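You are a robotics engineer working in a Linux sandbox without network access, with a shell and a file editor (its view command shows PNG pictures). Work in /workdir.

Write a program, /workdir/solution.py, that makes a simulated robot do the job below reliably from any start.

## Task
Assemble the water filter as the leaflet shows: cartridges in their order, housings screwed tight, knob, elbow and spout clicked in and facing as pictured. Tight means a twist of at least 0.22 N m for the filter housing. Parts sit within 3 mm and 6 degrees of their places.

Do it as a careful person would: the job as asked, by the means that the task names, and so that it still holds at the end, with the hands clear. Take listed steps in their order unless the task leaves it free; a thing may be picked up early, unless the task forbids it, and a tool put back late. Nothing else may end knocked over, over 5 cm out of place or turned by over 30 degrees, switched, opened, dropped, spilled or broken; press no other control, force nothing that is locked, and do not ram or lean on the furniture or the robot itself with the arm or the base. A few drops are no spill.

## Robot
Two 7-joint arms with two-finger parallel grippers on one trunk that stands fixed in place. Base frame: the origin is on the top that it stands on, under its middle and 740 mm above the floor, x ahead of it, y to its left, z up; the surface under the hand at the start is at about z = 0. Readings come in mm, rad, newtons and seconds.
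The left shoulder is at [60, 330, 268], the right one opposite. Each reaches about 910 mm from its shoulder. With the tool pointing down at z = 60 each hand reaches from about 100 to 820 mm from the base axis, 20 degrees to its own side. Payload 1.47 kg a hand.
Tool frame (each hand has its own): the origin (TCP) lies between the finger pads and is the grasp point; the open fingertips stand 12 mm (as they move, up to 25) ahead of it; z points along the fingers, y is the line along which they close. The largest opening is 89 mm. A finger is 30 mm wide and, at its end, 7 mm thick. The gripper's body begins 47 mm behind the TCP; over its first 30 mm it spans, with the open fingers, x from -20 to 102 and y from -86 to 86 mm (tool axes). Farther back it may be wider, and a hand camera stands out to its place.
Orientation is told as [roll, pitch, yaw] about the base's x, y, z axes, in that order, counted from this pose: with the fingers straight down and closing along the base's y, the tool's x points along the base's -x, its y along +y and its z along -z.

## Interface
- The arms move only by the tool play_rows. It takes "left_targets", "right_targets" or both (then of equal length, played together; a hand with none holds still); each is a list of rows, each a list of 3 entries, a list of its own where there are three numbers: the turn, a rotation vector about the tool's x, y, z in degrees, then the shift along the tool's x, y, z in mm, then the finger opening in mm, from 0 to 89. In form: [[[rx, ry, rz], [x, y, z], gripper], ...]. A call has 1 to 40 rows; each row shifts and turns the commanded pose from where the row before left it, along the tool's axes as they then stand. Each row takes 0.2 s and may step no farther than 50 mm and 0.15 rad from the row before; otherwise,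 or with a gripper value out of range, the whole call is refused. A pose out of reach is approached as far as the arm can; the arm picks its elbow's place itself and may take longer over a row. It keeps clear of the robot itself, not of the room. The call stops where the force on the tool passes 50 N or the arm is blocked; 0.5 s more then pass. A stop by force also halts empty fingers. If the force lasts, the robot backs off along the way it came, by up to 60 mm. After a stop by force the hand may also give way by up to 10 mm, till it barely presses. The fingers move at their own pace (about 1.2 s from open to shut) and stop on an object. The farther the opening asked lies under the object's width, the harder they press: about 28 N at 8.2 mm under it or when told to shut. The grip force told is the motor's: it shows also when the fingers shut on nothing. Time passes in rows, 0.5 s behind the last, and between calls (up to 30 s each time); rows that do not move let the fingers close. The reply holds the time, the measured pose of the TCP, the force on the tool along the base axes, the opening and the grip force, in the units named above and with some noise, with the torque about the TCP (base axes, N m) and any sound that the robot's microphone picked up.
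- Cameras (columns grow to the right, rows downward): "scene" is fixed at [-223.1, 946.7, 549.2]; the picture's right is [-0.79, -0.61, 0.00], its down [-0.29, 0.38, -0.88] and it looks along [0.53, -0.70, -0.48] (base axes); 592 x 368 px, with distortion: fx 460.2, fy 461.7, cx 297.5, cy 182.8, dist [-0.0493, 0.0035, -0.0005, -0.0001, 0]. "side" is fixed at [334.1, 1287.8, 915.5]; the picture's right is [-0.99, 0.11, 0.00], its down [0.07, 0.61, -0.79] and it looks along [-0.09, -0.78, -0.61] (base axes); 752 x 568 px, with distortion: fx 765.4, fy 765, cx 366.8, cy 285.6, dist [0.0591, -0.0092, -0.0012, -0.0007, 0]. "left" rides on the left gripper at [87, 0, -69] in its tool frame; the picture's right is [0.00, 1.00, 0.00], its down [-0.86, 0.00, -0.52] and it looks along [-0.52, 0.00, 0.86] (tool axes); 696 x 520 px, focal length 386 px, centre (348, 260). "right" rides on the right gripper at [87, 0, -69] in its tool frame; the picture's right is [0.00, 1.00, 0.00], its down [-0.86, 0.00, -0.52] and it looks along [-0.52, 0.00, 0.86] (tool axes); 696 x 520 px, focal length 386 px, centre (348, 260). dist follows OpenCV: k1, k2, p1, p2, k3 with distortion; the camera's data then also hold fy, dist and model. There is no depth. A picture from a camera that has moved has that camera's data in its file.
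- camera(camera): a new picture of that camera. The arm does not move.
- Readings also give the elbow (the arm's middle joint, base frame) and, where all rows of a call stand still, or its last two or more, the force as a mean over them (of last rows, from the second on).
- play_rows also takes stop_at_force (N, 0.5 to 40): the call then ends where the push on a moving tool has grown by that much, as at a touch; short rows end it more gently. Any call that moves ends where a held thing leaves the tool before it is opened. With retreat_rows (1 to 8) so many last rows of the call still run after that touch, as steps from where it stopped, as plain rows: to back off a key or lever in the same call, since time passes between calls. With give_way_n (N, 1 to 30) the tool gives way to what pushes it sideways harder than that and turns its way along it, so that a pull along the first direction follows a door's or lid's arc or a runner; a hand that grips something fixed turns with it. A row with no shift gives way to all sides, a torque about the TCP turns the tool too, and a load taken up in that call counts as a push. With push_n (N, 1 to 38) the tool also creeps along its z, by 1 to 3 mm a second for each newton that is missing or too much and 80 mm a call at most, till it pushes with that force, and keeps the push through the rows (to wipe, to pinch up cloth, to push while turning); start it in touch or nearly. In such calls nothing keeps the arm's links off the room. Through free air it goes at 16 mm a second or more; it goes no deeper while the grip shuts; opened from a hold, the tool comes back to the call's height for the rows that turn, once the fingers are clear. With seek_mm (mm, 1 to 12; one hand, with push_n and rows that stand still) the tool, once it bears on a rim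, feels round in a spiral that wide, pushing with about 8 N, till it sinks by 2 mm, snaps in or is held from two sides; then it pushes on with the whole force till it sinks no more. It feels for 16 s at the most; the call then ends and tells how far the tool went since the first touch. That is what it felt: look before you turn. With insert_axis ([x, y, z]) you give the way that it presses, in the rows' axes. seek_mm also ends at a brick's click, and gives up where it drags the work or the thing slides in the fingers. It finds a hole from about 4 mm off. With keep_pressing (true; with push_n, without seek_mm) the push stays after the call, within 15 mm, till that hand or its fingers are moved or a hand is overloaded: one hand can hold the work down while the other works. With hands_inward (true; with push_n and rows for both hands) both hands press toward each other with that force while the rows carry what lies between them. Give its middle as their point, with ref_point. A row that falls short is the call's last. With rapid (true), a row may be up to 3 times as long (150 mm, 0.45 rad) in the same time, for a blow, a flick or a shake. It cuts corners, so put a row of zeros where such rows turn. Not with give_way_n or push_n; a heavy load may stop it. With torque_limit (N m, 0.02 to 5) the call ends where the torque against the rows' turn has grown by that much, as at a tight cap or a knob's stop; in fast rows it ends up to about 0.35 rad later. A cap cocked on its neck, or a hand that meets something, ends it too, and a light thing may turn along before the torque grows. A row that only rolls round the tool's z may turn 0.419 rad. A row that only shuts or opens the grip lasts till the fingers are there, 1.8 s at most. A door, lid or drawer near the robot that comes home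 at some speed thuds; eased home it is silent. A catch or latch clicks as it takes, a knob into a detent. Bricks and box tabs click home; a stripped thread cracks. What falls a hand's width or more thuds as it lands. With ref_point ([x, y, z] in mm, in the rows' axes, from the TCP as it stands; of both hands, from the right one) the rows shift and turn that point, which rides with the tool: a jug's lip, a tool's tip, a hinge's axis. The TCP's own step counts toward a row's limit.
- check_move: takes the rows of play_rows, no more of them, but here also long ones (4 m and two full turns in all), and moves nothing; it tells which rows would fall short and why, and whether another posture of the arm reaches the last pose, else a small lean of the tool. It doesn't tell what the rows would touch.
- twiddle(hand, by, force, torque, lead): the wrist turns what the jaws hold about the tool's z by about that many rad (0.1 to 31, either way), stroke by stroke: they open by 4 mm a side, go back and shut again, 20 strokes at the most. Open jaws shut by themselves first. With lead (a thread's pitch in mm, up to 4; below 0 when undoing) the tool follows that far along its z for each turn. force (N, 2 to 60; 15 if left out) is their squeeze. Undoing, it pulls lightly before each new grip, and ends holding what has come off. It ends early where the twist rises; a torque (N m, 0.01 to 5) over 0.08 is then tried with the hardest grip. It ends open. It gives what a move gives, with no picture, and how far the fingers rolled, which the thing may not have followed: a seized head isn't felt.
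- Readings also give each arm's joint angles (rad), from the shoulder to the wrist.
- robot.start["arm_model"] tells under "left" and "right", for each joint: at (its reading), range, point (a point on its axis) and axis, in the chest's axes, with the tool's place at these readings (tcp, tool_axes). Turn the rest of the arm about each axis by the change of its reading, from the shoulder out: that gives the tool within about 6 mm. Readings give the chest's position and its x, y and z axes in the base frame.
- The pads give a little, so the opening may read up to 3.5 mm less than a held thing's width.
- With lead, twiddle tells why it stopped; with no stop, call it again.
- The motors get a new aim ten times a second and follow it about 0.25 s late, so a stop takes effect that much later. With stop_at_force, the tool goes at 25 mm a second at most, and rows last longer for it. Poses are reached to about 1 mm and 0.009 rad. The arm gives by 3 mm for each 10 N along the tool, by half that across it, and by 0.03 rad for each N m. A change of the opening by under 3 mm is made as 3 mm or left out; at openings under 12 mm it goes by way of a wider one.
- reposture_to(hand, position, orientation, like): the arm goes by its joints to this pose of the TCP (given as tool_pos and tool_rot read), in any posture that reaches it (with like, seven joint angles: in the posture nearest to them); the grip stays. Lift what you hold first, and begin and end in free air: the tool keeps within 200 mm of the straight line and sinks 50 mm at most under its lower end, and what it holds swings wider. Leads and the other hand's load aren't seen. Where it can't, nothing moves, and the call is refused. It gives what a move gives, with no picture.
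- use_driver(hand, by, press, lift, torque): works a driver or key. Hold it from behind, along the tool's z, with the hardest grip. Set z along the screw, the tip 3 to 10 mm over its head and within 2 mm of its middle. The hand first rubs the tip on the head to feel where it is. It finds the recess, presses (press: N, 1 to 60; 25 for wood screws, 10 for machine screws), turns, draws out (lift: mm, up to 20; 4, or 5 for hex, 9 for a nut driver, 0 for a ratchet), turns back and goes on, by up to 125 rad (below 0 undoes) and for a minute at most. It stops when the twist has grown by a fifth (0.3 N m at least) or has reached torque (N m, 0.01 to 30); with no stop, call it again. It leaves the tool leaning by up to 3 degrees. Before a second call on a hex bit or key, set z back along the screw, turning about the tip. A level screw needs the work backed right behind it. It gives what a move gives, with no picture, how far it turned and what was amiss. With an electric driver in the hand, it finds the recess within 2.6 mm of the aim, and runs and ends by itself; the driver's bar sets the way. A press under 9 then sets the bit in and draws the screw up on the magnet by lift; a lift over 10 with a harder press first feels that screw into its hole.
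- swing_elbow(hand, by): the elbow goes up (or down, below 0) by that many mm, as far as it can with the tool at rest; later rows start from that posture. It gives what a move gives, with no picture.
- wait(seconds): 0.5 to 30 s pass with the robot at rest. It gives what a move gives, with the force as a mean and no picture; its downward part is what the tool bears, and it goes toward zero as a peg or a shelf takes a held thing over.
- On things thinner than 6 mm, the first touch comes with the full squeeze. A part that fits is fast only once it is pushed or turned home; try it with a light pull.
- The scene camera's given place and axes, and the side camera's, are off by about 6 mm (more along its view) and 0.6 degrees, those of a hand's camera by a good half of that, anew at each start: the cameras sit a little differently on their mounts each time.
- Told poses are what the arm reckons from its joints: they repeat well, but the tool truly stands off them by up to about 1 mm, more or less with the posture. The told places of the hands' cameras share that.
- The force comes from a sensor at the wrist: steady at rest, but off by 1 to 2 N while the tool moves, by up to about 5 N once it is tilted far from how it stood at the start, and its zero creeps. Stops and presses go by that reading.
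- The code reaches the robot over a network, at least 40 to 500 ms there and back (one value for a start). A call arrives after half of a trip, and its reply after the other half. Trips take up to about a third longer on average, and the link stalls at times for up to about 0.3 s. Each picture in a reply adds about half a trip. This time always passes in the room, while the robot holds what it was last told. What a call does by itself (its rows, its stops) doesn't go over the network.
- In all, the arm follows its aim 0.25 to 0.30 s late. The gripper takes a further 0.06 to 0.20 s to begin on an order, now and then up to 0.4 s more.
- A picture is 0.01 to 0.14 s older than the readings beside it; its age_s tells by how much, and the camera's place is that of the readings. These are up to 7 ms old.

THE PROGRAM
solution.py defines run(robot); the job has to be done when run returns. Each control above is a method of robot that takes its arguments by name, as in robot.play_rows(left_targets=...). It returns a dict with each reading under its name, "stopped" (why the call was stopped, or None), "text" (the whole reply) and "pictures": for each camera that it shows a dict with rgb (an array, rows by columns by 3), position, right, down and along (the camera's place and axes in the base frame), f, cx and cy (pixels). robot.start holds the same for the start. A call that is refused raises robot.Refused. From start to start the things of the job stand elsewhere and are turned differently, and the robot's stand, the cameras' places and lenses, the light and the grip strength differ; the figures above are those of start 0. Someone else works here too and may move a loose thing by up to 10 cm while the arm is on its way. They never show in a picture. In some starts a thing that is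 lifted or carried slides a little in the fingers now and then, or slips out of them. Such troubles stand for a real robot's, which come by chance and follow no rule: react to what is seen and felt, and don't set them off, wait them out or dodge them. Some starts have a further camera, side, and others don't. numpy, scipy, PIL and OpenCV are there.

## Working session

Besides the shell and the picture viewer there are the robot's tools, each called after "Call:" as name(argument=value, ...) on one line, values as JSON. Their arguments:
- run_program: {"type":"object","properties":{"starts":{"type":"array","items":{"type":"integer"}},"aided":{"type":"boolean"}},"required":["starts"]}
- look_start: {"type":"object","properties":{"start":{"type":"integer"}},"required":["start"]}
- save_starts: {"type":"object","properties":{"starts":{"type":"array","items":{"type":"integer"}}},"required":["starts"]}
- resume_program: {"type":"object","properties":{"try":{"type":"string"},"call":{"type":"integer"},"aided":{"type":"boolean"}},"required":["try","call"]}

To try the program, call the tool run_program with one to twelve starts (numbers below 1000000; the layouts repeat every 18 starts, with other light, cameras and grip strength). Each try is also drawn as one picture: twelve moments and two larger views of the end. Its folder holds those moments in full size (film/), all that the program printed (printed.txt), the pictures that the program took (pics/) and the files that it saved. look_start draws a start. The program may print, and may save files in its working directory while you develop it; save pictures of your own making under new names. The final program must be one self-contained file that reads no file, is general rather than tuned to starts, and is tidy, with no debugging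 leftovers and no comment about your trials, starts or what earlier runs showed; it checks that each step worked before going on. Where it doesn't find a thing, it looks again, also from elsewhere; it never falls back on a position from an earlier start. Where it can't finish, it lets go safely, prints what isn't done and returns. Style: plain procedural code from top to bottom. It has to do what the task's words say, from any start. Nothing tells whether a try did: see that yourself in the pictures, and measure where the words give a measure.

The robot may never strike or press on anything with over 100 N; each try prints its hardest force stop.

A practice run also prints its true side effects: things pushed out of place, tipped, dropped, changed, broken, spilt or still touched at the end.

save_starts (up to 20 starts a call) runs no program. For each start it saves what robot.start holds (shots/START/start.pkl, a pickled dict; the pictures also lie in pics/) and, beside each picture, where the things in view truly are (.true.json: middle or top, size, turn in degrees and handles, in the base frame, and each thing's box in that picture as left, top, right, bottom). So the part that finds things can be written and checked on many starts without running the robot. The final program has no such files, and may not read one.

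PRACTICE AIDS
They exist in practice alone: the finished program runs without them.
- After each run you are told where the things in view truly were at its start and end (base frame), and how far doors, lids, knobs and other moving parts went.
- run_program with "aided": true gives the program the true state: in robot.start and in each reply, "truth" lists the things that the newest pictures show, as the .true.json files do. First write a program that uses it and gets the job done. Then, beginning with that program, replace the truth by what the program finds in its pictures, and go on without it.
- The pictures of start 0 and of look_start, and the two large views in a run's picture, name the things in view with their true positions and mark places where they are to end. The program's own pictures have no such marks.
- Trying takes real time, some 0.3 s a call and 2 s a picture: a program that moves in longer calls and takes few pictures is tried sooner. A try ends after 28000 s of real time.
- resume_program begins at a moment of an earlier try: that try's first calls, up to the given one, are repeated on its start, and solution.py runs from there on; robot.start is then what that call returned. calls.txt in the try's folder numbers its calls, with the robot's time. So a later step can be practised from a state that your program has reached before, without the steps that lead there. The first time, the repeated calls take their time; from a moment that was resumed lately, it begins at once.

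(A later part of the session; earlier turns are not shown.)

```bash
cd /workdir; cat src/k_main.py src/i_plan.py
```

```text
# ---------------------------------------------------------------- the job

def seat_at(place, height, facing=0):
    return pose(spin(Z, facing), [*place, height])


# The leaflet's steps in their order, each with its parts and their poses on the base.
STEPS = [[("ring", seat_at(neck, PLATE)) for neck in NECKS],
         [(colour + " cartridge", seat_at(neck, PLATE)) for colour, neck in zip(("white", "black", "orange"), NECKS)],
         [("cap", seat_at(neck, 111)) for neck in NECKS],
         [("housing", seat_at(neck, 36)) for neck in NECKS],
         [("knob", seat_at(SHAFT, 38)), ("cup", seat_at(DRIP_RING, PLATE))],
         [("elbow", seat_at(INLET, 48, 90)), ("spout", seat_at(OUTLET, 34, 180))]]
MOST_TROUBLES = 9


def plan_fitting(part, seat, any_facing=False):
    """The move that puts a part in its seat, or only sets it into its socket facing any way."""
    kind = part["kind"]
    T = shifted(world["base"]["pose"] @ seat, FITS[kind][1] * Z)
    targets = turned_round(T, T[:3, 3]) if any_facing or kind not in FACING else [T]
    plan = plan_move(part, targets, 100 if any_facing else FITS[kind][2], LIP.get(kind, 0))
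    return plan and {**plan, "end": "socket" if any_facing else "seat"}


def best_with_sequel(part, plans, plan_sequel):
    """Of these moves, the one that costs least together with what has to follow it."""
    was, options = part["pose"], []
    for plan in filter(None, plans):
        part["pose"] = plan["leave"][3]
        sequel = plan_sequel()
        part["pose"] = was
        if sequel:
            options.append({**plan, "cost": plan["cost"] + sequel["cost"]})
    return min(options, key=lambda option: option["cost"], default=None)


def plan_standing(part, seat, spots):
    """A move that stands the part up, in its socket or on one of these spots, so that the next one can fit it."""
    if part["kind"] in FACING:
        plans = [plan_fitting(part, seat, any_facing=True)]
    else:
        plans = [plan_move(part, resting_at(part["kind"], UPRIGHT, spot)) for spot in spots]
    return best_with_sequel(part, plans, lambda: plan_fitting(part, seat))


def plan_laying(part, seat, spots):
    """A move that lays the part on its side on one of these spots, turned so that it can be stood up from there."""
    turns = [spin(X, 90), spin(X, -90)] if part["kind"] in FACING else [ROLLED] * (part["kind"] != "ring")
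    for spot, turn in product(spots, turns):
        plans = [plan_move(part, [T]) for T in resting_at(part["kind"], turn, spot)[::2]]
        plan = best_with_sequel(part, plans, lambda: plan_fitting(part, seat) or plan_standing(part, seat, [spot]))
        if plan:
            return plan
    return None


def plan_clearing(part, away_from):
    """A move that takes a part out of the way, to rest as it does now."""
    turn = max(rests(part["kind"]), key=lambda rest: rest[2] @ part["pose"][2, :3])
    spots = [] if part["kind"] in FACING and turn[2, 2] > 0.5 else free_spots(part, away_from)
    return next(filter(None, (plan_move(part, resting_at(part["kind"], turn, spot)) for spot in spots)), None)


def ways_to_draw(part, seat):
    """The clear shifts of a ring, along its rack or else over the table, after which a hand can fit it."""
    was = part["pose"]
    places = world["rack"] if 6 < was[2, 3] < 16 else free_spots(part)
    for by in sorted((np.r_[place[:2] - was[:2, 3], 0] for place in places), key=np.linalg.norm):
        if np.linalg.norm(by) > 30 and room_gap(apply(was, 8 * Z) + np.linspace(0.3, 1, 12)[:, None] * by, 28, part) > 0:
            part["pose"] = shifted(was, by)
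            plan, part["pose"] = plan_fitting(part, seat), was
            if plan:
                yield by


def carry_out(part, seat, plan):
    """Takes the part and leaves it as planned. In its seat, it is made fast and checked."""
    hand, kind = plan["hand"], part["kind"]
    part["moves"] += 1
    take(part, plan)
    if plan["end"] == "table":
        return put_down(hand, plan["leave"])
    T = put_on_base(hand, plan["leave"])
    if plan["end"] == "socket":
        return let_go(hand, T)
    if kind in CLICKING:
        click_in(hand, tool_pose(hand))
    tight = kind != "housing" or screw_on(hand, world["base"]["pose"] @ seat)
    let_go(hand, T)
    if not tight:
        raise Trouble("the housing does not come tight")
    check_fitting(hand, part, seat)


def clear_away(part, places):
    plan = plan_clearing(part, places)
    if plan:
        carry_out(part, None, plan)
    return bool(plan)


def find_missing(kind):
    """Looks for a part that is not in sight: under the parts that stand raised, and all over the table."""
    part = next(part for part in world["parts"] if part["kind"] == kind and part["seat"] is None)
    for other in loose_parts():
        place = centre_of(other)
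        if lowest(other["kind"], other["pose"]) > 4 and other["kind"] not in ("ring", "spout") and clear_away(other, [place]):
            part["last"] = place[:2]
            break
    if not search(part):
        raise Trouble(f"no {kind} is to be seen")


def advance(kind, seat):
    """Makes the next move that brings such a part nearer to this seat. Tells whether there was one."""
    if all(part["kind"] != kind for part in loose_parts()):
        find_missing(kind)
    free = [part for part in loose_parts() if part["kind"] == kind and not lies_under(part)]
    axis = apply(world["base"]["pose"] @ seat, np.arange(0, 60, 5)[:, None] * Z)
    for part in loose_parts():
        if distance_to(axis, solids_of(part)).min() < bounds(SHAPES[kind])[1][1]:
            if part["kind"] != kind and clear_away(part, axis[:1]):
                return True
            if part["kind"] == kind == "ring" and np.linalg.norm((centre_of(part) - axis[0])[:2]) < 8 and press_ring(part, seat):
                return True
            if part["kind"] == kind:
                free = [part]
    for planner in (lambda part: plan_fitting(part, seat), lambda part: plan_standing(part, seat, free_spots(part)),
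                    lambda part: plan_laying(part, seat, free_spots(part)[:4])):
        options = [(plan["cost"], k, plan) for k, plan in enumerate(map(planner, free)) if plan]
        if options:
            _, k, plan = min(options)
            carry_out(free[k], seat, plan)
            return True
    return kind == "ring" and any(draw_ring(part, by) for part in free for by in ways_to_draw(part, seat))


def make_room(kind, seat):
    """Where no hand can get at a part or its seat, looks how much room there really is, or moves a neighbour."""
    ours = [part for part in loose_parts() if part["kind"] == kind]
    for part in ours:
        if not part.get("looked round") and clutter_distance(centre_of(part)[None] + 70 * Z)[0] < 90:
            part["looked round"] = True
            return look_round(centre_of(part))
    places = [centre_of(part) for part in ours] + [apply(world["base"]["pose"], seat[:3, 3])]
    others = [(min(np.linalg.norm((centre_of(other) - place)[:2]) for place in places), other)
              for other in loose_parts() if other["kind"] != kind]
    for distance, other in sorted(others, key=lambda near: near[0] + 60 * near[1]["moves"]):
        if distance < 150 and clear_away(other, places):
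            return
    raise Trouble(f"no hand can get at the {kind}")


def open_seats(step):
    return [(kind, seat) for kind, seat in step if all(part["seat"] is not seat for part in world["parts"])]


def inspect():
    """Looks at the base from four sides, to see where it stands and whether the parts that show on it are still home."""
    place = world["base"]["pose"][:3, 3]
    views = close_views(place + 50 * Z)
    try:
        refit_base(views)
    except Trouble:
        base = find_base(views, place[:2] - 200, place[:2] + 200, 4)
        move_base(look_for_base()[0] if base is None else base)
        views = close_views(world["base"]["pose"][:3, 3] + 50 * Z)
        refit_base(views)
    housed = [part["seat"][1, 3] for part in fitted_parts() if part["kind"] == "housing"]
    for part in fitted_parts():
        if part["kind"] == "housing" or part["seat"][1, 3] not in housed:
            check_seat(part, views)
    return views


def fell_on_its_seat(part, views):
    """Whether a lost part has dropped just where it was to go. One that is not screwed or clicked may then be home."""
    loose = part["kind"] in ("housing", *CLICKING)
    for kind, seat in open_seats(chain(*STEPS)):
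        if kind == part["kind"]:
            if is_seated(part, shifted(seat, loose * FITS[kind][1] * Z), views) and not loose:
                part["seat"] = seat
            if part["pose"] is not None:
                return True
    return False


def catch_up():
    """Checks the work so far, and finds the parts that got lost."""
    views = inspect()
    world["in doubt"] = False
    for part in world["parts"]:
        if part["pose"] is None and part["last"] is not None and not fell_on_its_seat(part, views) and not search(part):
            part["last"] = None


def draw_up(hand):
    """Lifts a hand, with what it holds, over the things on the table."""
    balls = riding_balls(hand)
    low = (apply(tool_pose(hand), balls[:, :3])[:, 2] - balls[:, 3]).min()
    if low < 150:
        way = Z if bot["held"][hand] else unit(0.6 * Z - tool_pose(hand)[:3, 2])
        nudge(hand, min((150 - low) / way[2], 80) * way, 8)
        nudge(hand, max(0, 150 - low - 80 * way[2]) * Z, 8)


def places_to_leave(hand):
    """Ways to put the held part back where it came from, or else on a free spot."""
    part = bot["held"][hand]
    kind = part["kind"]
    turns = [turn for turn in rests(kind) if kind not in FACING or abs(turn[2, 2]) < 0.5]
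    elsewhere = (best_way(hand, part, resting_at(kind, turn, spot), part["in_hand"], part["width"], False, CRUISE_HEIGHT + 10)
                 for turn, spot in product(turns, free_spots(part)))
    return chain([part["home"]], filter(None, elsewhere))


def recover(hand):
    """Gets a hand free and up after a trouble."""
    for leg in islice(places_to_leave(hand), 4) if bot["held"][hand] else [None]:
        try:
            draw_up(hand)
            check_load(hand)
            if bot["held"][hand]:
                put_down(hand, leg)
            return
        except Trouble as trouble:
            print(trouble)


def assemble():
    """Makes move after move for the first of the leaflet's steps that is not done, till none is left or too much goes wrong."""
    troubles = np.zeros(len(STEPS), int)
    for move_number in range(120):
        number = next((k for k, step in enumerate(STEPS) if open_seats(step)), -1)
        if troubles[number] > MOST_TROUBLES or any(bot["held"].values()):
            return
        world["unrest"] = 0.6 * troubles[number]
        seats = open_seats(STEPS[number])
        try:
            if world["in doubt"] or not seats:
                catch_up()
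                if not any(map(open_seats, STEPS)):
                    return
            elif not any(advance(kind, seat) for kind, seat in seats):
                make_room(*seats[0])
        except Trouble as trouble:
            print(trouble)
            troubles[number] += 1
            for hand in HANDS:
                recover(hand)


def withdraw(hand):
    """Lowers what the hand still holds till it rests, lets go, and parks the arm."""
    if bot["held"][hand]:
        nudge(hand, -tool_pose(hand)[2, 3] * Z, 4, touch=3)
        let_go(hand, tool_pose(hand) @ bot["held"][hand]["in_hand"])
    park(hand)


def run(robot):
    begin(robot)
    for attempt in range(2):
        try:
            survey()
            assemble()
            break
        except Trouble as trouble:
            print(trouble)
    for hand in HANDS:
        try:
            withdraw(hand)
        except Trouble as trouble:
            print(trouble)
    left = [kind for step in STEPS for kind, _ in open_seats(step)]
    print("Not in place: " + ", ".join(left) if left else "The water filter is assembled.")
# ---------------------------------------------------------------- planning grips and moves

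# Where a part may be taken: the grip's middle, the line along which the fingers close, the width there,
# how far the fingertips should reach past that middle, and what it costs to choose this grip.
CARTRIDGE_GRIPS = [((0, 0, 68), Y, 31.6, 13, 0)]
GRIPS = {
    "ring": [((0, 21, 2.4), Y, 10.3, 2.4, 0)],
    "white cartridge": CARTRIDGE_GRIPS, "black cartridge": CARTRIDGE_GRIPS, "orange cartridge": CARTRIDGE_GRIPS,
    "cap": [((0, 0, 6.5), Y, 39.2, 5, 0)],
    "housing": [((0, 0, 84), Y, 51.2, 14, 0), ((0, 0, 55), Y, 50, 12, 2), ((0, 0, 25), Y, 50, 12, 4)],
    "knob": [((0, 0, 12), Y, 25.8, 8, 0)],
    "cup": [((0, 0, 15), Y, 44, 7, 0)],
    "elbow": [grip for side in (1, -1) for grip in (((8.7, 0, 16), side * X, 34.6, 9, 0), ((4, 0, 16), side * Y, 17, 10, 1),
                                                    ((0, 0, 6.45), side * Z, 40.1, 7, 3))],
    "spout": [grip for side in (1, -1) for grip in (((8, 0, 138), side * Y, 10.2, 16, 0), ((0, 0, 75), side * X, 10.2, 4, 2))]}
# The level on a part that the fingers have to stay above when it is put in its place.
LIP = {"cup": 6, "elbow": 1.5, "white cartridge": 20, "black cartridge": 20, "orange cartridge": 20}
PAD_OFFSETS = np.array(list(product(np.arange(-12, 12.1, 1.5), np.arange(2, 17, 0.5))))


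def lowest(kind, T):
    return bounds(placed(SHAPES[kind], T))[0][2]


def alike(kind, T):
    """The poses in which a round part looks the same as in this one, the first with its y level."""
    if kind in FACING:
        return [T]
    level = np.cross(Z, T[:3, 2]) if abs(T[2, 2]) < 0.9999 else Y
    T = pose(np.c_[np.cross(unit(level), T[:3, 2]), unit(level), T[:3, 2]], T[:3, 3])
    ends = [T] + [T @ pose(INVERTED, 2 * middle(kind))] * (kind == "ring" or "cartridge" in kind)
    return [end @ pose(spin(Z, roll)) for end in ends for roll in range(0, 360, 15)]


def turned_round(T, about):
    return [pose(spin(Z, yaw), about) @ pose(None, -np.asarray(about)) @ T for yaw in range(0, 360, 15)]


def grip_in(grip, turn, aside, floors):
    """The tool's pose in the part's axes for this grip and turn, about so far aside, with the fingers above each floor.

    A floor is (its upward direction in the part's axes, its level). Also gives what the grip lacks; None if there is none.
    """
    centre, _, width, depth, cost = grip
    tips = centre + np.c_[-PAD_OFFSETS[:, 0], 0 * PAD_OFFSETS[:, 0], PAD_OFFSETS[:, 1]] @ turn.T
    lack = cost + abs(aside) / 2.5 + ((PAD_OFFSETS[:, 0] - aside) / 12) ** 2 + 3 * (1 - PAD_OFFSETS[:, 1] / depth) ** 2
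    for up, level in floors:
        lack[tips @ up - 15 * abs(turn[:, 0] @ up) - (width / 2 + 12) * abs(turn[:, 1] @ up) < level + 1.3] = np.inf
    best = lack.argmin()
    return (pose(turn, tips[best] - fingertip(width) * turn[:, 2]), lack[best]) if np.isfinite(lack[best]) else None


def way_at(kind, T, in_hand, rise):
    """The tool's poses for a part resting in this pose: drawn back, gripping, and with the part lifted clear."""
    tool = T @ inverse(in_hand)
    return [shifted(tool, 120 * unit(0.6 * Z - tool[:3, 2])), tool, shifted(tool, rise * Z)]


def rise_from(part, T):
    """How far the part has to go up from this pose to be above all that stands near."""
    near = [bounds([solid])[1][2] for solid in other_solids(part, np.inf) if np.linalg.norm((solid[0] - T)[:2, 3]) < 110]
    return max(45, max([CRUISE_HEIGHT + 10] + [top + 30 for top in near]) - lowest(part["kind"], T))


def best_way(hand, part, poses, in_hand, width, taking, rise):
    """Of these poses of the part, the one where the hand can best take or leave it: (cost, joints, way, pose) or None."""
    kind = part["kind"]
    balls = hand_balls((wide_for if taking else loose_for)(kind, width))
    back, tool, _ = way_at(kind, poses[0], in_hand, rise)
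    for share in (0, 0.2, 0.4):
        if (distance_to(apply(tool + share * (back - tool), balls[:, :3]), placed(SHAPES[kind], poses[0])) < balls[:, 3] - 1).any():
            return None
    ways = [way_at(kind, T, in_hand, rise)[::1 if taking else -1] for T in poses]
    found = reach(hand, ways, np.vstack([balls, hand_balls(width)[len(BODY_BALLS):]]), part)
    return found and (found[0], found[1], ways[found[2]], poses[found[2]])


def wide_for(kind, width):
    """How wide the fingers are opened to come down round a part."""
    return 22 if kind == "ring" else width + 11


def loose_for(kind, width):
    """How wide they are opened to let it go."""
    return 14 if kind == "ring" else width + 10


def plan_move(part, targets, lean=100, lip=0):
    """The best way to take a part and leave it in one of these poses, which all stand alike; None if there is none.

    The hand may lean by so many degrees there, and its fingers stay above the lip, a level on the part.
    """
    kind, sources = part["kind"], alike(part["kind"], part["pose"])
    floor, options = lowest(kind, part["pose"]), []
    for grip, angle in product(GRIPS[kind], range(-180, 180, 15)):
        ahead = spin(grip[1], angle) @ (X if grip[1][2] else -Z)
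        turn = np.c_[np.cross(grip[1], ahead), grip[1], ahead]
        level = [T for T in sources if abs(T[2, :3] @ grip[1]) < 0.2 and T[2, :3] @ ahead < 0.1]
        level = [T for T in level if abs(T[2, :3] @ ahead - min(T[2, :3] @ ahead for T in level)) < 0.15]
        leans = [np.degrees(np.arccos(np.clip(-T[2, :3] @ ahead, -1, 1))) for T in level[:1] + targets[:1]]
        if not level or leans[1] > lean + 2 or abs(targets[0][2, :3] @ grip[1]) > 0.2 or kind == "ring" and leans[0] > 10:
            continue
        floors = [(level[0][2, :3], floor - level[0][2, 3]), (targets[0][2, :3], lip or lowest(kind, targets[0]) - targets[0][2, 3])]
        grips = [grip_in(grip, turn, 0, [])] if kind == "ring" else [grip_in(grip, turn, aside, floors) for aside in (0, 8, -8)]
        for tool, lack in filter(None, grips):
            cost = lack + sum((angle / 45) ** 2 for angle in leans) / 2 + leans[1] / 15 * (lean < 60)
            options.append((cost + world["chance"].uniform(0, world["unrest"]), grip[2], inverse(tool), level))
    best, rises = None, [rise_from(part, T) for T in (part["pose"], targets[0])]
    for number, (cost, width, in_hand, level) in enumerate(sorted(options, key=lambda option: option[0])):
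        for hand in HANDS:
            total = cost + 0.5 * (not is_parked(other_hand(hand)))
            if best and (total + 1.5 > best["cost"] or number > best["number"] + 3):
                continue
            take = best_way(hand, part, level, in_hand, width, True, rises[0])
            leave = take and best_way(hand, part, targets, in_hand, width, False, rises[1])
            if leave and (best is None or total + take[0] + leave[0] < best["cost"]):
                best = {"cost": total + take[0] + leave[0], "number": best["number"] if best else number, "hand": hand,
                        "width": width, "in_hand": in_hand, "take": take, "leave": leave, "end": "table"}
    return best


def free_spots(part, away_from=()):
    """Places on the table with room all round, the roomiest and nearest first."""
    base = world["base"]["pose"][:2, 3]
    spots = lattice(np.r_[90, base[1] - 520], np.r_[base[0] + 300, base[1] + 520], 20).reshape(-1, 2)
    for place, distance in [(place, 170) for place in away_from] + [(place, 95) for place in world["rack"]]:
        spots = spots[np.linalg.norm(spots - place[:2], axis=1) > distance]
    solids = world["fixed"] + [solid for other in world["parts"] if other is not part for solid in solids_of(other)]
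    room = np.min([np.minimum(distance_to(points, solids, 110.0), clutter_distance(points))
                   for points in (np.c_[spots, np.full(len(spots), z)] for z in (10, 90))], 0)
    here = centre_of(part)[:2] if part["pose"] is not None else base
    cost = np.linalg.norm(spots - here, axis=1) / 12 + np.linalg.norm(spots - base, axis=1) / 20 - room
    cost += world["chance"].uniform(0, 15, len(spots))
    chosen = []
    for k in np.argsort(cost):
        if room[k] > (60 if part["kind"] in ("housing", "spout") else 42) and all(np.linalg.norm(spots[k] - spot) > 90 for spot in chosen):
            chosen.append(spots[k])
    return chosen[:8]


def resting_at(kind, turn, spot):
    """The poses of a part that rests on this spot of the table like this, at any yaw."""
    T = pose(turn, np.r_[spot, 0] - turn @ middle(kind) * [1, 1, 0])
    T = shifted(T, -lowest(kind, T) * Z)
    return turned_round(T, np.r_[spot, 0])


def lies_under(part):
    """The loose parts that lie on this one or lean over it."""
    return [other for other in world["parts"] if other is not part and other["pose"] is not None and other["seat"] is None
            and any(overlaps(part["kind"], shifted(part["pose"], up * Z), solids_of(other)) for up in (6, 12, 25, 50))
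            and centre_of(other)[2] > centre_of(part)[2]]
```

```bash
cd /workdir; cat src/g_find.py src/h_survey.py
```

```text
# ---------------------------------------------------------------- finding things by their paint

# Each paint under white light: the ends of a line in (log red/green, log blue/green), how far from that line
# it may lie, and the range of its log brightness (0 is white plastic in full light).
PAINTS = {
    "table": ((0.21, -0.12), (0.38, -0.41), 0.075, -1.65, -0.3),
    "red": ((0.7, -0.12), (1.5, -0.16), 0.14, -3, 1),
    "orange": ((0.52, -0.48), (0.72, -0.9), 0.08, -3, 1),
    "green": ((-0.3, -0.26), (-1.1, -0.72), 0.14, -3, 1),
    "blue": ((-0.2, 0.33), (-0.8, 0.65), 0.15, -3, 1),
    "clear": ((-0.17, 0.13), (0.06, -0.04), 0.06, -1.8, 1),
    "white": ((0, 0), (0.05, -0.09), 0.06, -1.15, 2),
    "black": ((0, 0.03), (0.08, -0.08), 0.1, -5, -1.1),
    "glossy": ((0, 0.03), (0.3, -0.3), 0.13, -5, -1.35),
    "metal": ((0, 0), (0.1, -0.13), 0.07, -1.6, 2),
    "chrome": ((0, 0), (0.14, -0.18), 0.07, -1.6, 2)}
TABLE_TINT = np.array([0.33, -0.31, -1.0], np.float32)


def tints(view):
    red, green, blue = cv2.split(np.log(cv2.GaussianBlur(view["rgb"].astype(np.float32), (0, 0), 0.8) + 4))
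    return np.dstack([red - green, blue - green, (red + green + blue) / 3])


def balance(views):
    """Takes each camera's colour cast from the wood of the table."""
    for hand in {view["hand"] for view in views}:
        seen = np.vstack([tints(view)[::4, ::4].reshape(-1, 3) for view in views if view["hand"] == hand])
        bot["cast"][hand] = np.median(seen[(seen[:, 0] > 0.1) & (seen[:, 0] - seen[:, 1] > 0.25)], 0) - TABLE_TINT
    for view in views:
        for known in [*PAINTS, "wood"]:
            view.pop(known, None)


def paint_map(view, paint):
    """How well each pixel fits this paint, from 0 to 255."""
    if paint not in view:
        a, b, tolerance, darkest, brightest = PAINTS[paint]
        tint = tints(view) - bot["cast"][view["hand"]]
        off, line = tint[..., :2] - np.float32(a), np.float32(b) - np.float32(a)
        off -= np.clip(off @ line / (line @ line), 0, 1)[..., None] * line
        chroma = np.clip(1.5 - np.hypot(off[..., 0], off[..., 1]) / tolerance, 0, 1)
        light = np.clip(0.5 + 4 * np.minimum(tint[..., 2] - darkest, brightest - tint[..., 2]), 0, 1)
        view[paint] = (255 * chroma * light).astype(np.uint8)
    return view[paint]


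def paint_share(views, solids, T, others=()):
    """How well the pictures show the paints of the solids in this pose, from 0 to 1."""
    solids, shares = placed(solids, T), []
    for paint in {solid[3] for solid in solids} - {None}:
        points = np.vstack([inner_points(solid) for solid in solids if solid[3] == paint])
        covers = [solid for solid in solids if solid[3] not in (paint, None)] + list(others)
        for view in views:
            local = apply(inverse(camera_pose(view)), points)
            shown = (sample(clear_of_robot(view), pixels(view, local), 0) > 0) & (local[:, 2] > 20)
            shown &= ~hidden(camera_pose(view)[:3, 3], points, covers)
            shares += list(sample(paint_map(view, paint), pixels(view, local[shown]), 0) / 255)
    return sum(shares) / max(len(shares), 6)


def level_image(view, image, height, corner, shape, cell):
    """The picture laid onto a grid of cells at this height."""
    eye = camera_pose(view)
    if height > eye[2, 3] - 30:
        return np.zeros(shape, image.dtype)
    to_camera = eye[:3, :3].T @ np.c_[cell * Y, cell * X, [corner[0] + cell / 2, corner[1] + cell / 2, height] - eye[:3, 3]]
    lens = np.array([[view["f"], 0, view["centre"][0]], [0, view["f"], view["centre"][1]], [0, 0, 1]])
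    return cv2.warpPerspective(image, lens @ to_camera, tuple(shape[::-1]), flags=cv2.INTER_LINEAR | cv2.WARP_INVERSE_MAP)


def template(kind, rest):
    """Points on top of a resting part, and others just round it that must not show its paint: (pose, points, paints, weights)."""
    low, high = bounds(placed(SHAPES[kind], pose(rest)))
    T = pose(rest, -np.r_[(low + high)[:2] / 2, low[2]])
    solids = [solid for solid in placed(SHAPES[kind], T) if solid[3]]
    step = 5.0 if kind == "base" else 1.5
    grid = lattice(bounds(solids)[0] - [7 * step, 7 * step, 0], bounds(solids)[1] + [7 * step, 7 * step, 0], step)
    owner = np.zeros(grid.shape[:3], int)
    for number, solid in enumerate(solids, 1):
        owner[distance_to(grid.reshape(-1, 3), [solid]).reshape(owner.shape) < 0.2] = number
    top = owner.shape[2] - 1 - (owner[..., ::-1] > 0).argmax(2)
    away, (i, j) = ndimage.distance_transform_edt(~owner.any(2), return_indices=True)
    heights = grid[i, j, top[i, j], 2]
    points = np.dstack([grid[..., 0, :2], ndimage.grey_closing(heights, 31) if kind == "cup" else heights]).reshape(-1, 3)
    paints = np.array([solid[3] for solid in solids])[owner[i, j, top[i, j]] - 1].ravel()
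    inside, beside = away.ravel() == 0, (away.ravel() > 2) & (away.ravel() < 6)
    chosen = []
    for paint in sorted(set(paints)):
        own = inside & (paints == paint)
        off = ndimage.distance_transform_edt(~own.reshape(away.shape)).ravel()
        for zone, sign in ((own, 1), (beside & (off < off[beside].min() + 4), -1)):
            pool = np.random.default_rng(0).permutation(np.flatnonzero(zone))[:36]
            chosen += [(points[k], paint, sign * np.sqrt(own.sum()) / len(pool)) for k in pool]
    points, paints, weights = map(np.array, zip(*chosen))
    return T, points, paints, weights / np.maximum(weights, 0).sum()


def overlaps(kind, T, solids):
    points = np.vstack([inner_points(solid) for solid in placed(SHAPES[kind], T)])
    return (distance_to(points, solids) < -1).mean() > 0.08


def proposals(views, kind, ways, low, high, floors, known, count):
    """For each way of resting, the poses in a rectangle and apart from the known solids where the template fits best."""
    cell, border = (5.0, 44) if kind == "base" else (2.5, 40)
    size = np.ceil((np.array(high) - low) / cell).astype(int)
    grid = (np.array(low) - border * cell, tuple(size + 2 * border), cell)
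    counts, shares, found, least = {}, {}, [], 1.3 if len(views) > 4 else 1

    def share(paint, height):
        if height not in counts:
            counts[height] = sum(level_image(view, clear_of_robot(view), height, *grid).astype(np.float32) for view in views)
        if (paint, height) not in shares:
            total = sum(level_image(view, paint_map(view, paint) * clear_of_robot(view), height, *grid).astype(np.float32) for view in views)
            shares[paint, height] = (total / 255 / np.maximum(counts[height], least)) ** (1.5 if paint == "chrome" else 3)
        return shares[paint, height]

    for rest in ways:
        if (kind, rest.tobytes()) not in world["templates"]:
            world["templates"][kind, rest.tobytes()] = template(kind, rest)
        T, points, paints, weights = world["templates"][kind, rest.tobytes()]
        yaws = range(0, 180, {"base": 4, "spout": 7}.get(kind, 12)) if kind in FACING or abs(rest[2, 2]) < 0.5 else [0]
        peaks = []
        for floor in floors:
            best, best_yaw = np.full(size, -1.0, np.float32), np.zeros(size)
            for yaw in yaws:
                score = np.zeros(size, np.float32)
                steps = np.round(points @ spin(Z, yaw).T / cell).astype(int) + border
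                for (i, j, _), z, paint, weight in zip(steps, points[:, 2], paints, weights):
                    score += np.float32(weight) * share(paint, 4 * round((z + floor) / 4))[i:i + size[0], j:j + size[1]]
                best_yaw[score > best] = yaw
                np.maximum(best, score, out=best)
            peaks += [(best[i, j], best_yaw[i, j], [*(low + (np.array([i, j]) + 0.5) * cell), floor])
                      for i, j in np.argwhere((best == ndimage.maximum_filter(best, 9)) & (best > 0.12))]
        poses = (pose(spin(Z, yaw), place) @ T for _, yaw, place in sorted(peaks, reverse=True)[:60])
        found += islice((T for T in poses if not overlaps(kind, T, known)), count)
    return found


def views_of(views, point, count=6):
    """The views that show this point, the nearest first."""
    local = [apply(inverse(camera_pose(view)), [point]) for view in views]
    shown = [(np.linalg.norm(p), k) for k, p in enumerate(local)
             if p[0, 2] > 20 and sample(clear_of_robot(views[k]), pixels(views[k], p), 0)[0]]
    return [views[k] for _, k in sorted(shown)[:count]]


def confirm(views, kind, T, spread, others=(), about=None, widths=(5, 3, 1.5, 0.8, 0.5)):
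    """Fits a part to the pictures from this pose on. Gives the pose, how sure it is (0 to 1) and how much was seen."""
    T, borne = fit_pose(views, SHAPES[kind], T, spread, widths, others, about)
    painted = paint_share(views, SHAPES[kind], T, others) / (0.4 if kind in ("spout", "cup") else 0.75)
    return T, borne.sum() / max(len(borne), 30) * min(1, painted), len(borne) / len(views)


def confirm_facing(views, kind, T, spread, others):
    """The same for a part that, if it stands in a socket, may also have turned about its axis."""
    yaws = range(0, 360, 8) if kind in FACING and T[2, 2] > 0.9 else [0]
    fits = [confirm(views, kind, T @ pose(spin(Z, yaw)), spread, others) for yaw in yaws]
    return max(fits, key=lambda fit: (fit[1] - 0.25 + 0.04 * (fit is fits[0])) * np.sqrt(fit[2]))


def apart(kind, T, other):
    return np.linalg.norm(apply(T - other, middle(kind))[:2]) > (45 if kind == "spout" else 22)


def sightings(views, kind, ways, low, high, floors, known, count):
    """The places in a rectangle where the pictures show such a part apart from the known solids, as (sureness, pose)."""
    spread = [3, 3, 0.5, 1, 1, 5] if len(floors) == 1 else [3, 3, 3, 8, 8, 8]
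    fitted, found = [], []
    for T in proposals(views, kind, ways, low, high, floors, known + world["fixed"], count + (12 if len(floors) == 1 else 5)):
        near = views_of(views, apply(T, middle(kind)))
        close = [solid for solid in known if np.linalg.norm((solid[0] - T)[:2, 3]) < 150 + solid[1].max()]
        for yaw in ((0, -4, 4) if kind == "spout" else (0,)) if near else ():
            fit, sure, seen = confirm(near, kind, pose(spin(Z, yaw) @ T[:3, :3], T[:3, 3]), spread, close)
            fitted.append((fit, sure * (0.8 if len(near) == 1 and len(views) > 4 else 1), seen))
            if sure < 0.25:
                break
    for T, sure, seen in sorted(fitted, key=lambda fit: (0.25 - fit[1]) * fit[2]):
        if sure > 0.3 and all(apart(kind, T, other) for _, other in found):
            found.append((sure, T))
    return sorted(found, key=lambda sighting: -sighting[0])


def find(views, kind, low, high, known, count, like=None):
    """Up to so many sightings of a part: resting like this pose or, failing that, in any way and also on other things."""
    found = []
    if like is not None:
        ways = [rest for rest in rests(kind) if any(abs(rest[2, 2] - T[2, 2]) < 0.6 for T in like)]
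        found = sightings(views, kind, ways, low, high, [bounds(placed(SHAPES[kind], like[0]))[0][2]], known, count)[:count]
    if len(found) < count or found[-1][0] < 0.52:
        for sure, T in sightings(views, kind, rests(kind), low, high, [0, 11, PLATE], known, count):
            rivals = [k for k, (_, other) in enumerate(found) if not apart(kind, T, other)]
            if all(sure > found[k][0] + 0.1 for k in rivals):
                found = [sighting for k, sighting in enumerate(found) if k not in rivals] + [(sure - 0.1 * bool(like), T)]
    return sorted((sighting for sighting in found if sighting[0] > 0.3), key=lambda sighting: -sighting[0])[:count]


def as_laid_out(kind):
    """The poses, bar place and yaw, in which such parts are laid out for the job."""
    if kind == "elbow":
        return [pose(spin(X, 90), 8.5 * Z)]
    return [pose(None, {"ring": 11, "spout": 10}.get(kind, 0) * Z)] + [pose(ROLLED)] * (kind == "housing")


def calibrate(hand, views, base):
    """Finds how a hand's camera sits on its mount, from pictures of the base. Gives the base's pose and how sure it is."""
    views = views_of([view for view in views if view["hand"] == hand], apply(base, [0, 0, PLATE]), 9)

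    def poses_for(values):
        T = base @ small_move([*values[6:8], 0, 0, 0, values[8]])
        return [inverse(shifted(view["told"], off) @ small_move(values[:6])) @ T for view, off in zip(views, values[9:].reshape(-1, 3))]

    spread = np.r_[5, 5, 5, 0.5, 0.5, 0.5, 10, 10, 3, np.full(3 * len(views), 0.3)]
    values, borne = fit_edges(views, SHAPES["base"], poses_for, spread, (14, 10, 6, 4, 3, 2, 1.5, 1))
    bot["mount"][hand] = small_move(values[:6])
    return base @ small_move([*values[6:8], 0, 0, 0, values[8]]), borne.mean()


def free_of_things(views, height):
    """The map's cells at this height through which a picture shows the table's wood."""
    for view in views:
        if "wood" not in view:
            view["wood"] = (cv2.GaussianBlur(paint_map(view, "table"), (0, 0), 2.5) > 170) * clear_of_robot(view)
    return sum(level_image(view, view["wood"], height, MAP_CORNER, MAP_SHAPE[:2], FIELD_CELL) for view in views) > 0


def map_table(views):
    """Keeps the arms within the table as far as it has been seen, for it may end at a wall. Gives its near edge."""
    low, high = np.percentile(map_cells()[ndimage.binary_opening(free_of_things(views, 0), np.ones((3, 3)))], [0.2, 99.8], axis=0)
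    world["walls"] = np.array([np.minimum(world["walls"][0], low), np.maximum(world["walls"][1], high)])
    return low[0]


def heights_in(views):
    """How high things may stand on the table, going by where the pictures show its wood."""
    free = np.dstack([free_of_things(views, level * FIELD_CELL + 1) for level in range(MAP_SHAPE[2])])
    return np.where(free.any(2), free.argmax(2), MAP_SHAPE[2]) * FIELD_CELL


def map_clutter(views):
    """Maps the other things than the parts."""
    heights = ndimage.grey_closing(np.minimum(heights_in(views), unknown_heights()), (3, 3))
    heights[map_cells()[..., 0] < map_table(views) + 20] = 0
    world["heights"] = heights
    strike_from_clutter(world["fixed"] + [solid for part in world["parts"] for solid in solids_of(part)])


def strike_from_clutter(solids):
    cells, heights = map_cells().reshape(-1, 2), world["heights"].copy()
    filled = [(T, half, bore and 0, paint) for T, half, bore, paint in solids]
    beside = np.min([distance_to(np.c_[cells, np.full(len(cells), z)], filled) for z in (10, 25, 90)], 0) < 14
    heights[beside.reshape(heights.shape)] = 0
    set_heights(ndimage.grey_opening(heights, (2, 2)))


# ---------------------------------------------------------------- surveying the table

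EYE_HEIGHT = 430


def look_down(x, y, hands=HANDS):
    """A picture straight down on a spot, or as near to it as a hand can get. Gives a list of one view or none."""
    spots = [np.array([x, y]) + share * np.array([370 - x, 0.3 * (world["middle"] - y)]) for share in (0, 0.25, 0.5)]
    view = look_from([np.r_[spot, EYE_HEIGHT] for spot in spots], [x, y, 0], hands)
    return [view] if view else []


def views_round(place, eyes, yaws):
    """Pictures of a place from these sides, each from the first of these offsets that a hand can reach."""
    return list(filter(None, (look_from([place + spin(Z, yaw) @ eye for eye in eyes], place) for yaw in yaws)))


def close_views(place):
    return views_round(place, ([170, 0, 260], [110, 0, 310]), (45, 135, 225, 315))


def find_base(views, low=(100, -600), high=(620, 700), count=1):
    """The base's pose in a rectangle, fitted to so many of the nearest views; None if it does not show."""
    fits = []
    for T, yaw in product(proposals(views, "base", rests("base"), np.array(low), high, [0], world["fixed"], 2), (0, 180)):
        T = T @ pose(spin(Z, yaw))
        on_it = [solid for part in fitted_parts() for solid in placed(SHAPES[part["kind"]], T @ part["seat"])]
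        near = views_of(views, T[:3, 3], count)
        if near:
            fits.append(confirm(near, "base", T, [8, 8, 6, 1, 1, 3], on_it, widths=(12, 8, 5, 3, 2, 1.5)))
    T, sure, _ = max(fits, key=lambda fit: fit[1], default=(None, 0, 0))
    return pose(spin(Z, heading(T[:3, 0])), [*T[:2, 3], 0]) if sure > 0.5 else None


def survey_spots(base):
    """The spots to look down on, for each hand those on its side, from the middle outward."""
    spots = [(base[0, 3] + x, base[1, 3] + y) for y in (135, -135, 400, -400) for x in (-150, 90, 330)]
    return {hand: sorted((spot for spot in spots if (spot[1] > 0) == (hand == "left")),
                         key=lambda spot: (round(abs(spot[1]) / 20), abs(spot[0] - 370))) for hand in HANDS}


def look_for_base():
    """Looks over the table till the base shows. Gives its pose and the views."""
    views = []
    for spots in (((370, -130), (370, 130), (370, 390)), ((370, -390), (520, -130), (520, 260), (220, 130), (370, 600))):
        for x, y in spots:
            views += look_down(x, y, [HANDS[int(y < 0)]])
        balance(views)
        map_table(views)
        base = find_base(views)
        if base is not None:
            return base, views
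    raise Trouble("the filter base is nowhere to be seen")


def look_at_base(hand, base, turn):
    """Pictures of the base with the camera rolled four ways."""
    views = []
    for roll, height in ((turn, 340), (turn + 90, 380), (turn + 180, 340), (turn + 270, 380)):
        eyes = [base[:3, 3] + [x, SIDE[hand] * y, height] for x, y in ((0, 0), (0, 80), (60, 80), (0, 160), (0, 240), (-60, 300))]
        views += filter(None, [look_from(eyes, base[:3, 3] + 40 * Z, [hand], [roll, roll + 20, roll - 20])])
    return views


def survey():
    """Finds the base, learns how the cameras sit, finds the parts and maps what else stands about."""
    base, views = look_for_base()
    world["middle"] = base[1, 3]
    for hand, spots in survey_spots(base).items():
        for x, y in spots:
            if all(np.hypot(*(view["told"][:2, 3] - [x, y])) > 70 for view in views):
                views += look_down(x, y, [hand])
                map_table(views)
        views += look_at_base(hand, base, 0)
    balance(views)
    for hand in HANDS:
        fitted, sure = calibrate(hand, views, base)
        if sure < 0.5:
            more = look_at_base(hand, base, 45)
            again = find_base(more)
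            fitted, sure = calibrate(hand, more, base if again is None else again)
        note("calibrated", hand, sure, fitted[:3, 3], heading(fitted[:3, 0]))
        if sure < 0.35:
            raise Trouble(f"the {hand} hand's pictures do not agree on the base")
        base = fitted
    for view in views:
        view.pop("unmasked", None)
    world["base"] = {"kind": "base", "pose": base, "seat": np.eye(4)}
    world["parts"] = [world["base"]]
    for kind, count in KIT.items():
        known = [solid for part in world["parts"] for solid in solids_of(part)]
        found = find(views, kind, base[:2, 3] - [330, 520], base[:2, 3] + [330, 520], known, count, as_laid_out(kind))
        poses = [T for sure, T in found if sure > 0.4]
        world["parts"] += [{"kind": kind, "pose": T, "seat": None, "last": None, "moves": 0} for T in poses + [None] * (count - len(poses))]
    world["rack"] = [centre_of(part) for part in world["parts"] if part["kind"] == "ring" and part["pose"] is not None]
    map_clutter(views)


def lose(part, last):
    part.update(pose=None, seat=None, last=np.array(last[:2]))
    world["in doubt"] = True


def clutter_height(place):
    return ndimage.map_coordinates(world["heights"], ((place[:2] - MAP_CORNER) / FIELD_CELL - 0.5)[:, None], order=0, mode="nearest")[0]


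def spot_part(part, views, low, high, least):
    """Looks for a lost part in these pictures. What stands where other things were mapped counts for less."""
    found = find(views, part["kind"], low, high, other_solids(part), 3) if views else []
    mapped = part["last"] is not None
    sure, T = max(((sure - 0.2 * (mapped and clutter_height(apply(T, middle(part["kind"]))) > 40), T) for sure, T in found),
                  key=lambda sighting: sighting[0], default=(0, None))
    if sure > least:
        part["pose"] = T
        if not mapped:
            strike_from_clutter(solids_of(part))
    return sure > least


def search(part):
    """Looks for a lost part round where it was last, and then over the whole table."""
    views = []
    if part["last"] is not None:
        for off in ((70, 0), (-50, 80), (-50, -80)):
            views += look_down(*(part["last"] + off))
        if spot_part(part, views, part["last"] - 220, part["last"] + 220, 0.52):
            return True
    base = world["base"]["pose"]
    for hand, spots in survey_spots(base).items():
        for x, y in spots:
            views += look_down(x + world["chance"].uniform(-40, 40), y + world["chance"].uniform(-40, 40), [hand])
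    return spot_part(part, views, np.array([-120, base[1, 3] - 750]), np.array([world["walls"][1, 0], base[1, 3] + 750]), 0.38)


def look_round(place):
    """Looks at a place from low down on all sides, to learn how much room there is over the things near it."""
    views = views_round(place, ([280, 0, 230], [240, 0, 300]), range(0, 360, 45))
    set_heights(np.minimum(world["heights"], ndimage.grey_closing(heights_in(views), (3, 3))))


def refit_base(views):
    """Finds the base anew as these pictures show it; the parts on it go along."""
    base = world["base"]
    others = other_solids(base) + held_solids()
    T, sure, _ = confirm(views, "base", base["pose"], [1.5, 1.5, 0.25, 0.03, 0.03, 0.3], others, widths=(3, 2, 1.2, 0.8, 0.5))
    if sure < 0.35:
        T, sure, _ = confirm(views, "base", base["pose"], [10, 10, 0.25, 0.03, 0.03, 4], others, widths=(12, 8, 5, 3, 1.5, 0.8))
    if sure < 0.35:
        world["in doubt"] = True
        raise Trouble("the base is not where it was")
    move_base(T)


def move_base(T):
    base = pose(spin(Z, heading(T[:3, 0])), [*T[:2, 3], np.clip(T[2, 3], -1.5, 1.5)])
    for part in world["parts"]:
        if part["seat"] is not None:
            part["pose"] = base @ part["seat"]


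def held_solids():
    return [solid for hand, part in bot["held"].items() if part for solid in placed(SHAPES[part["kind"]], tool_pose(hand) @ part["in_hand"])]
```

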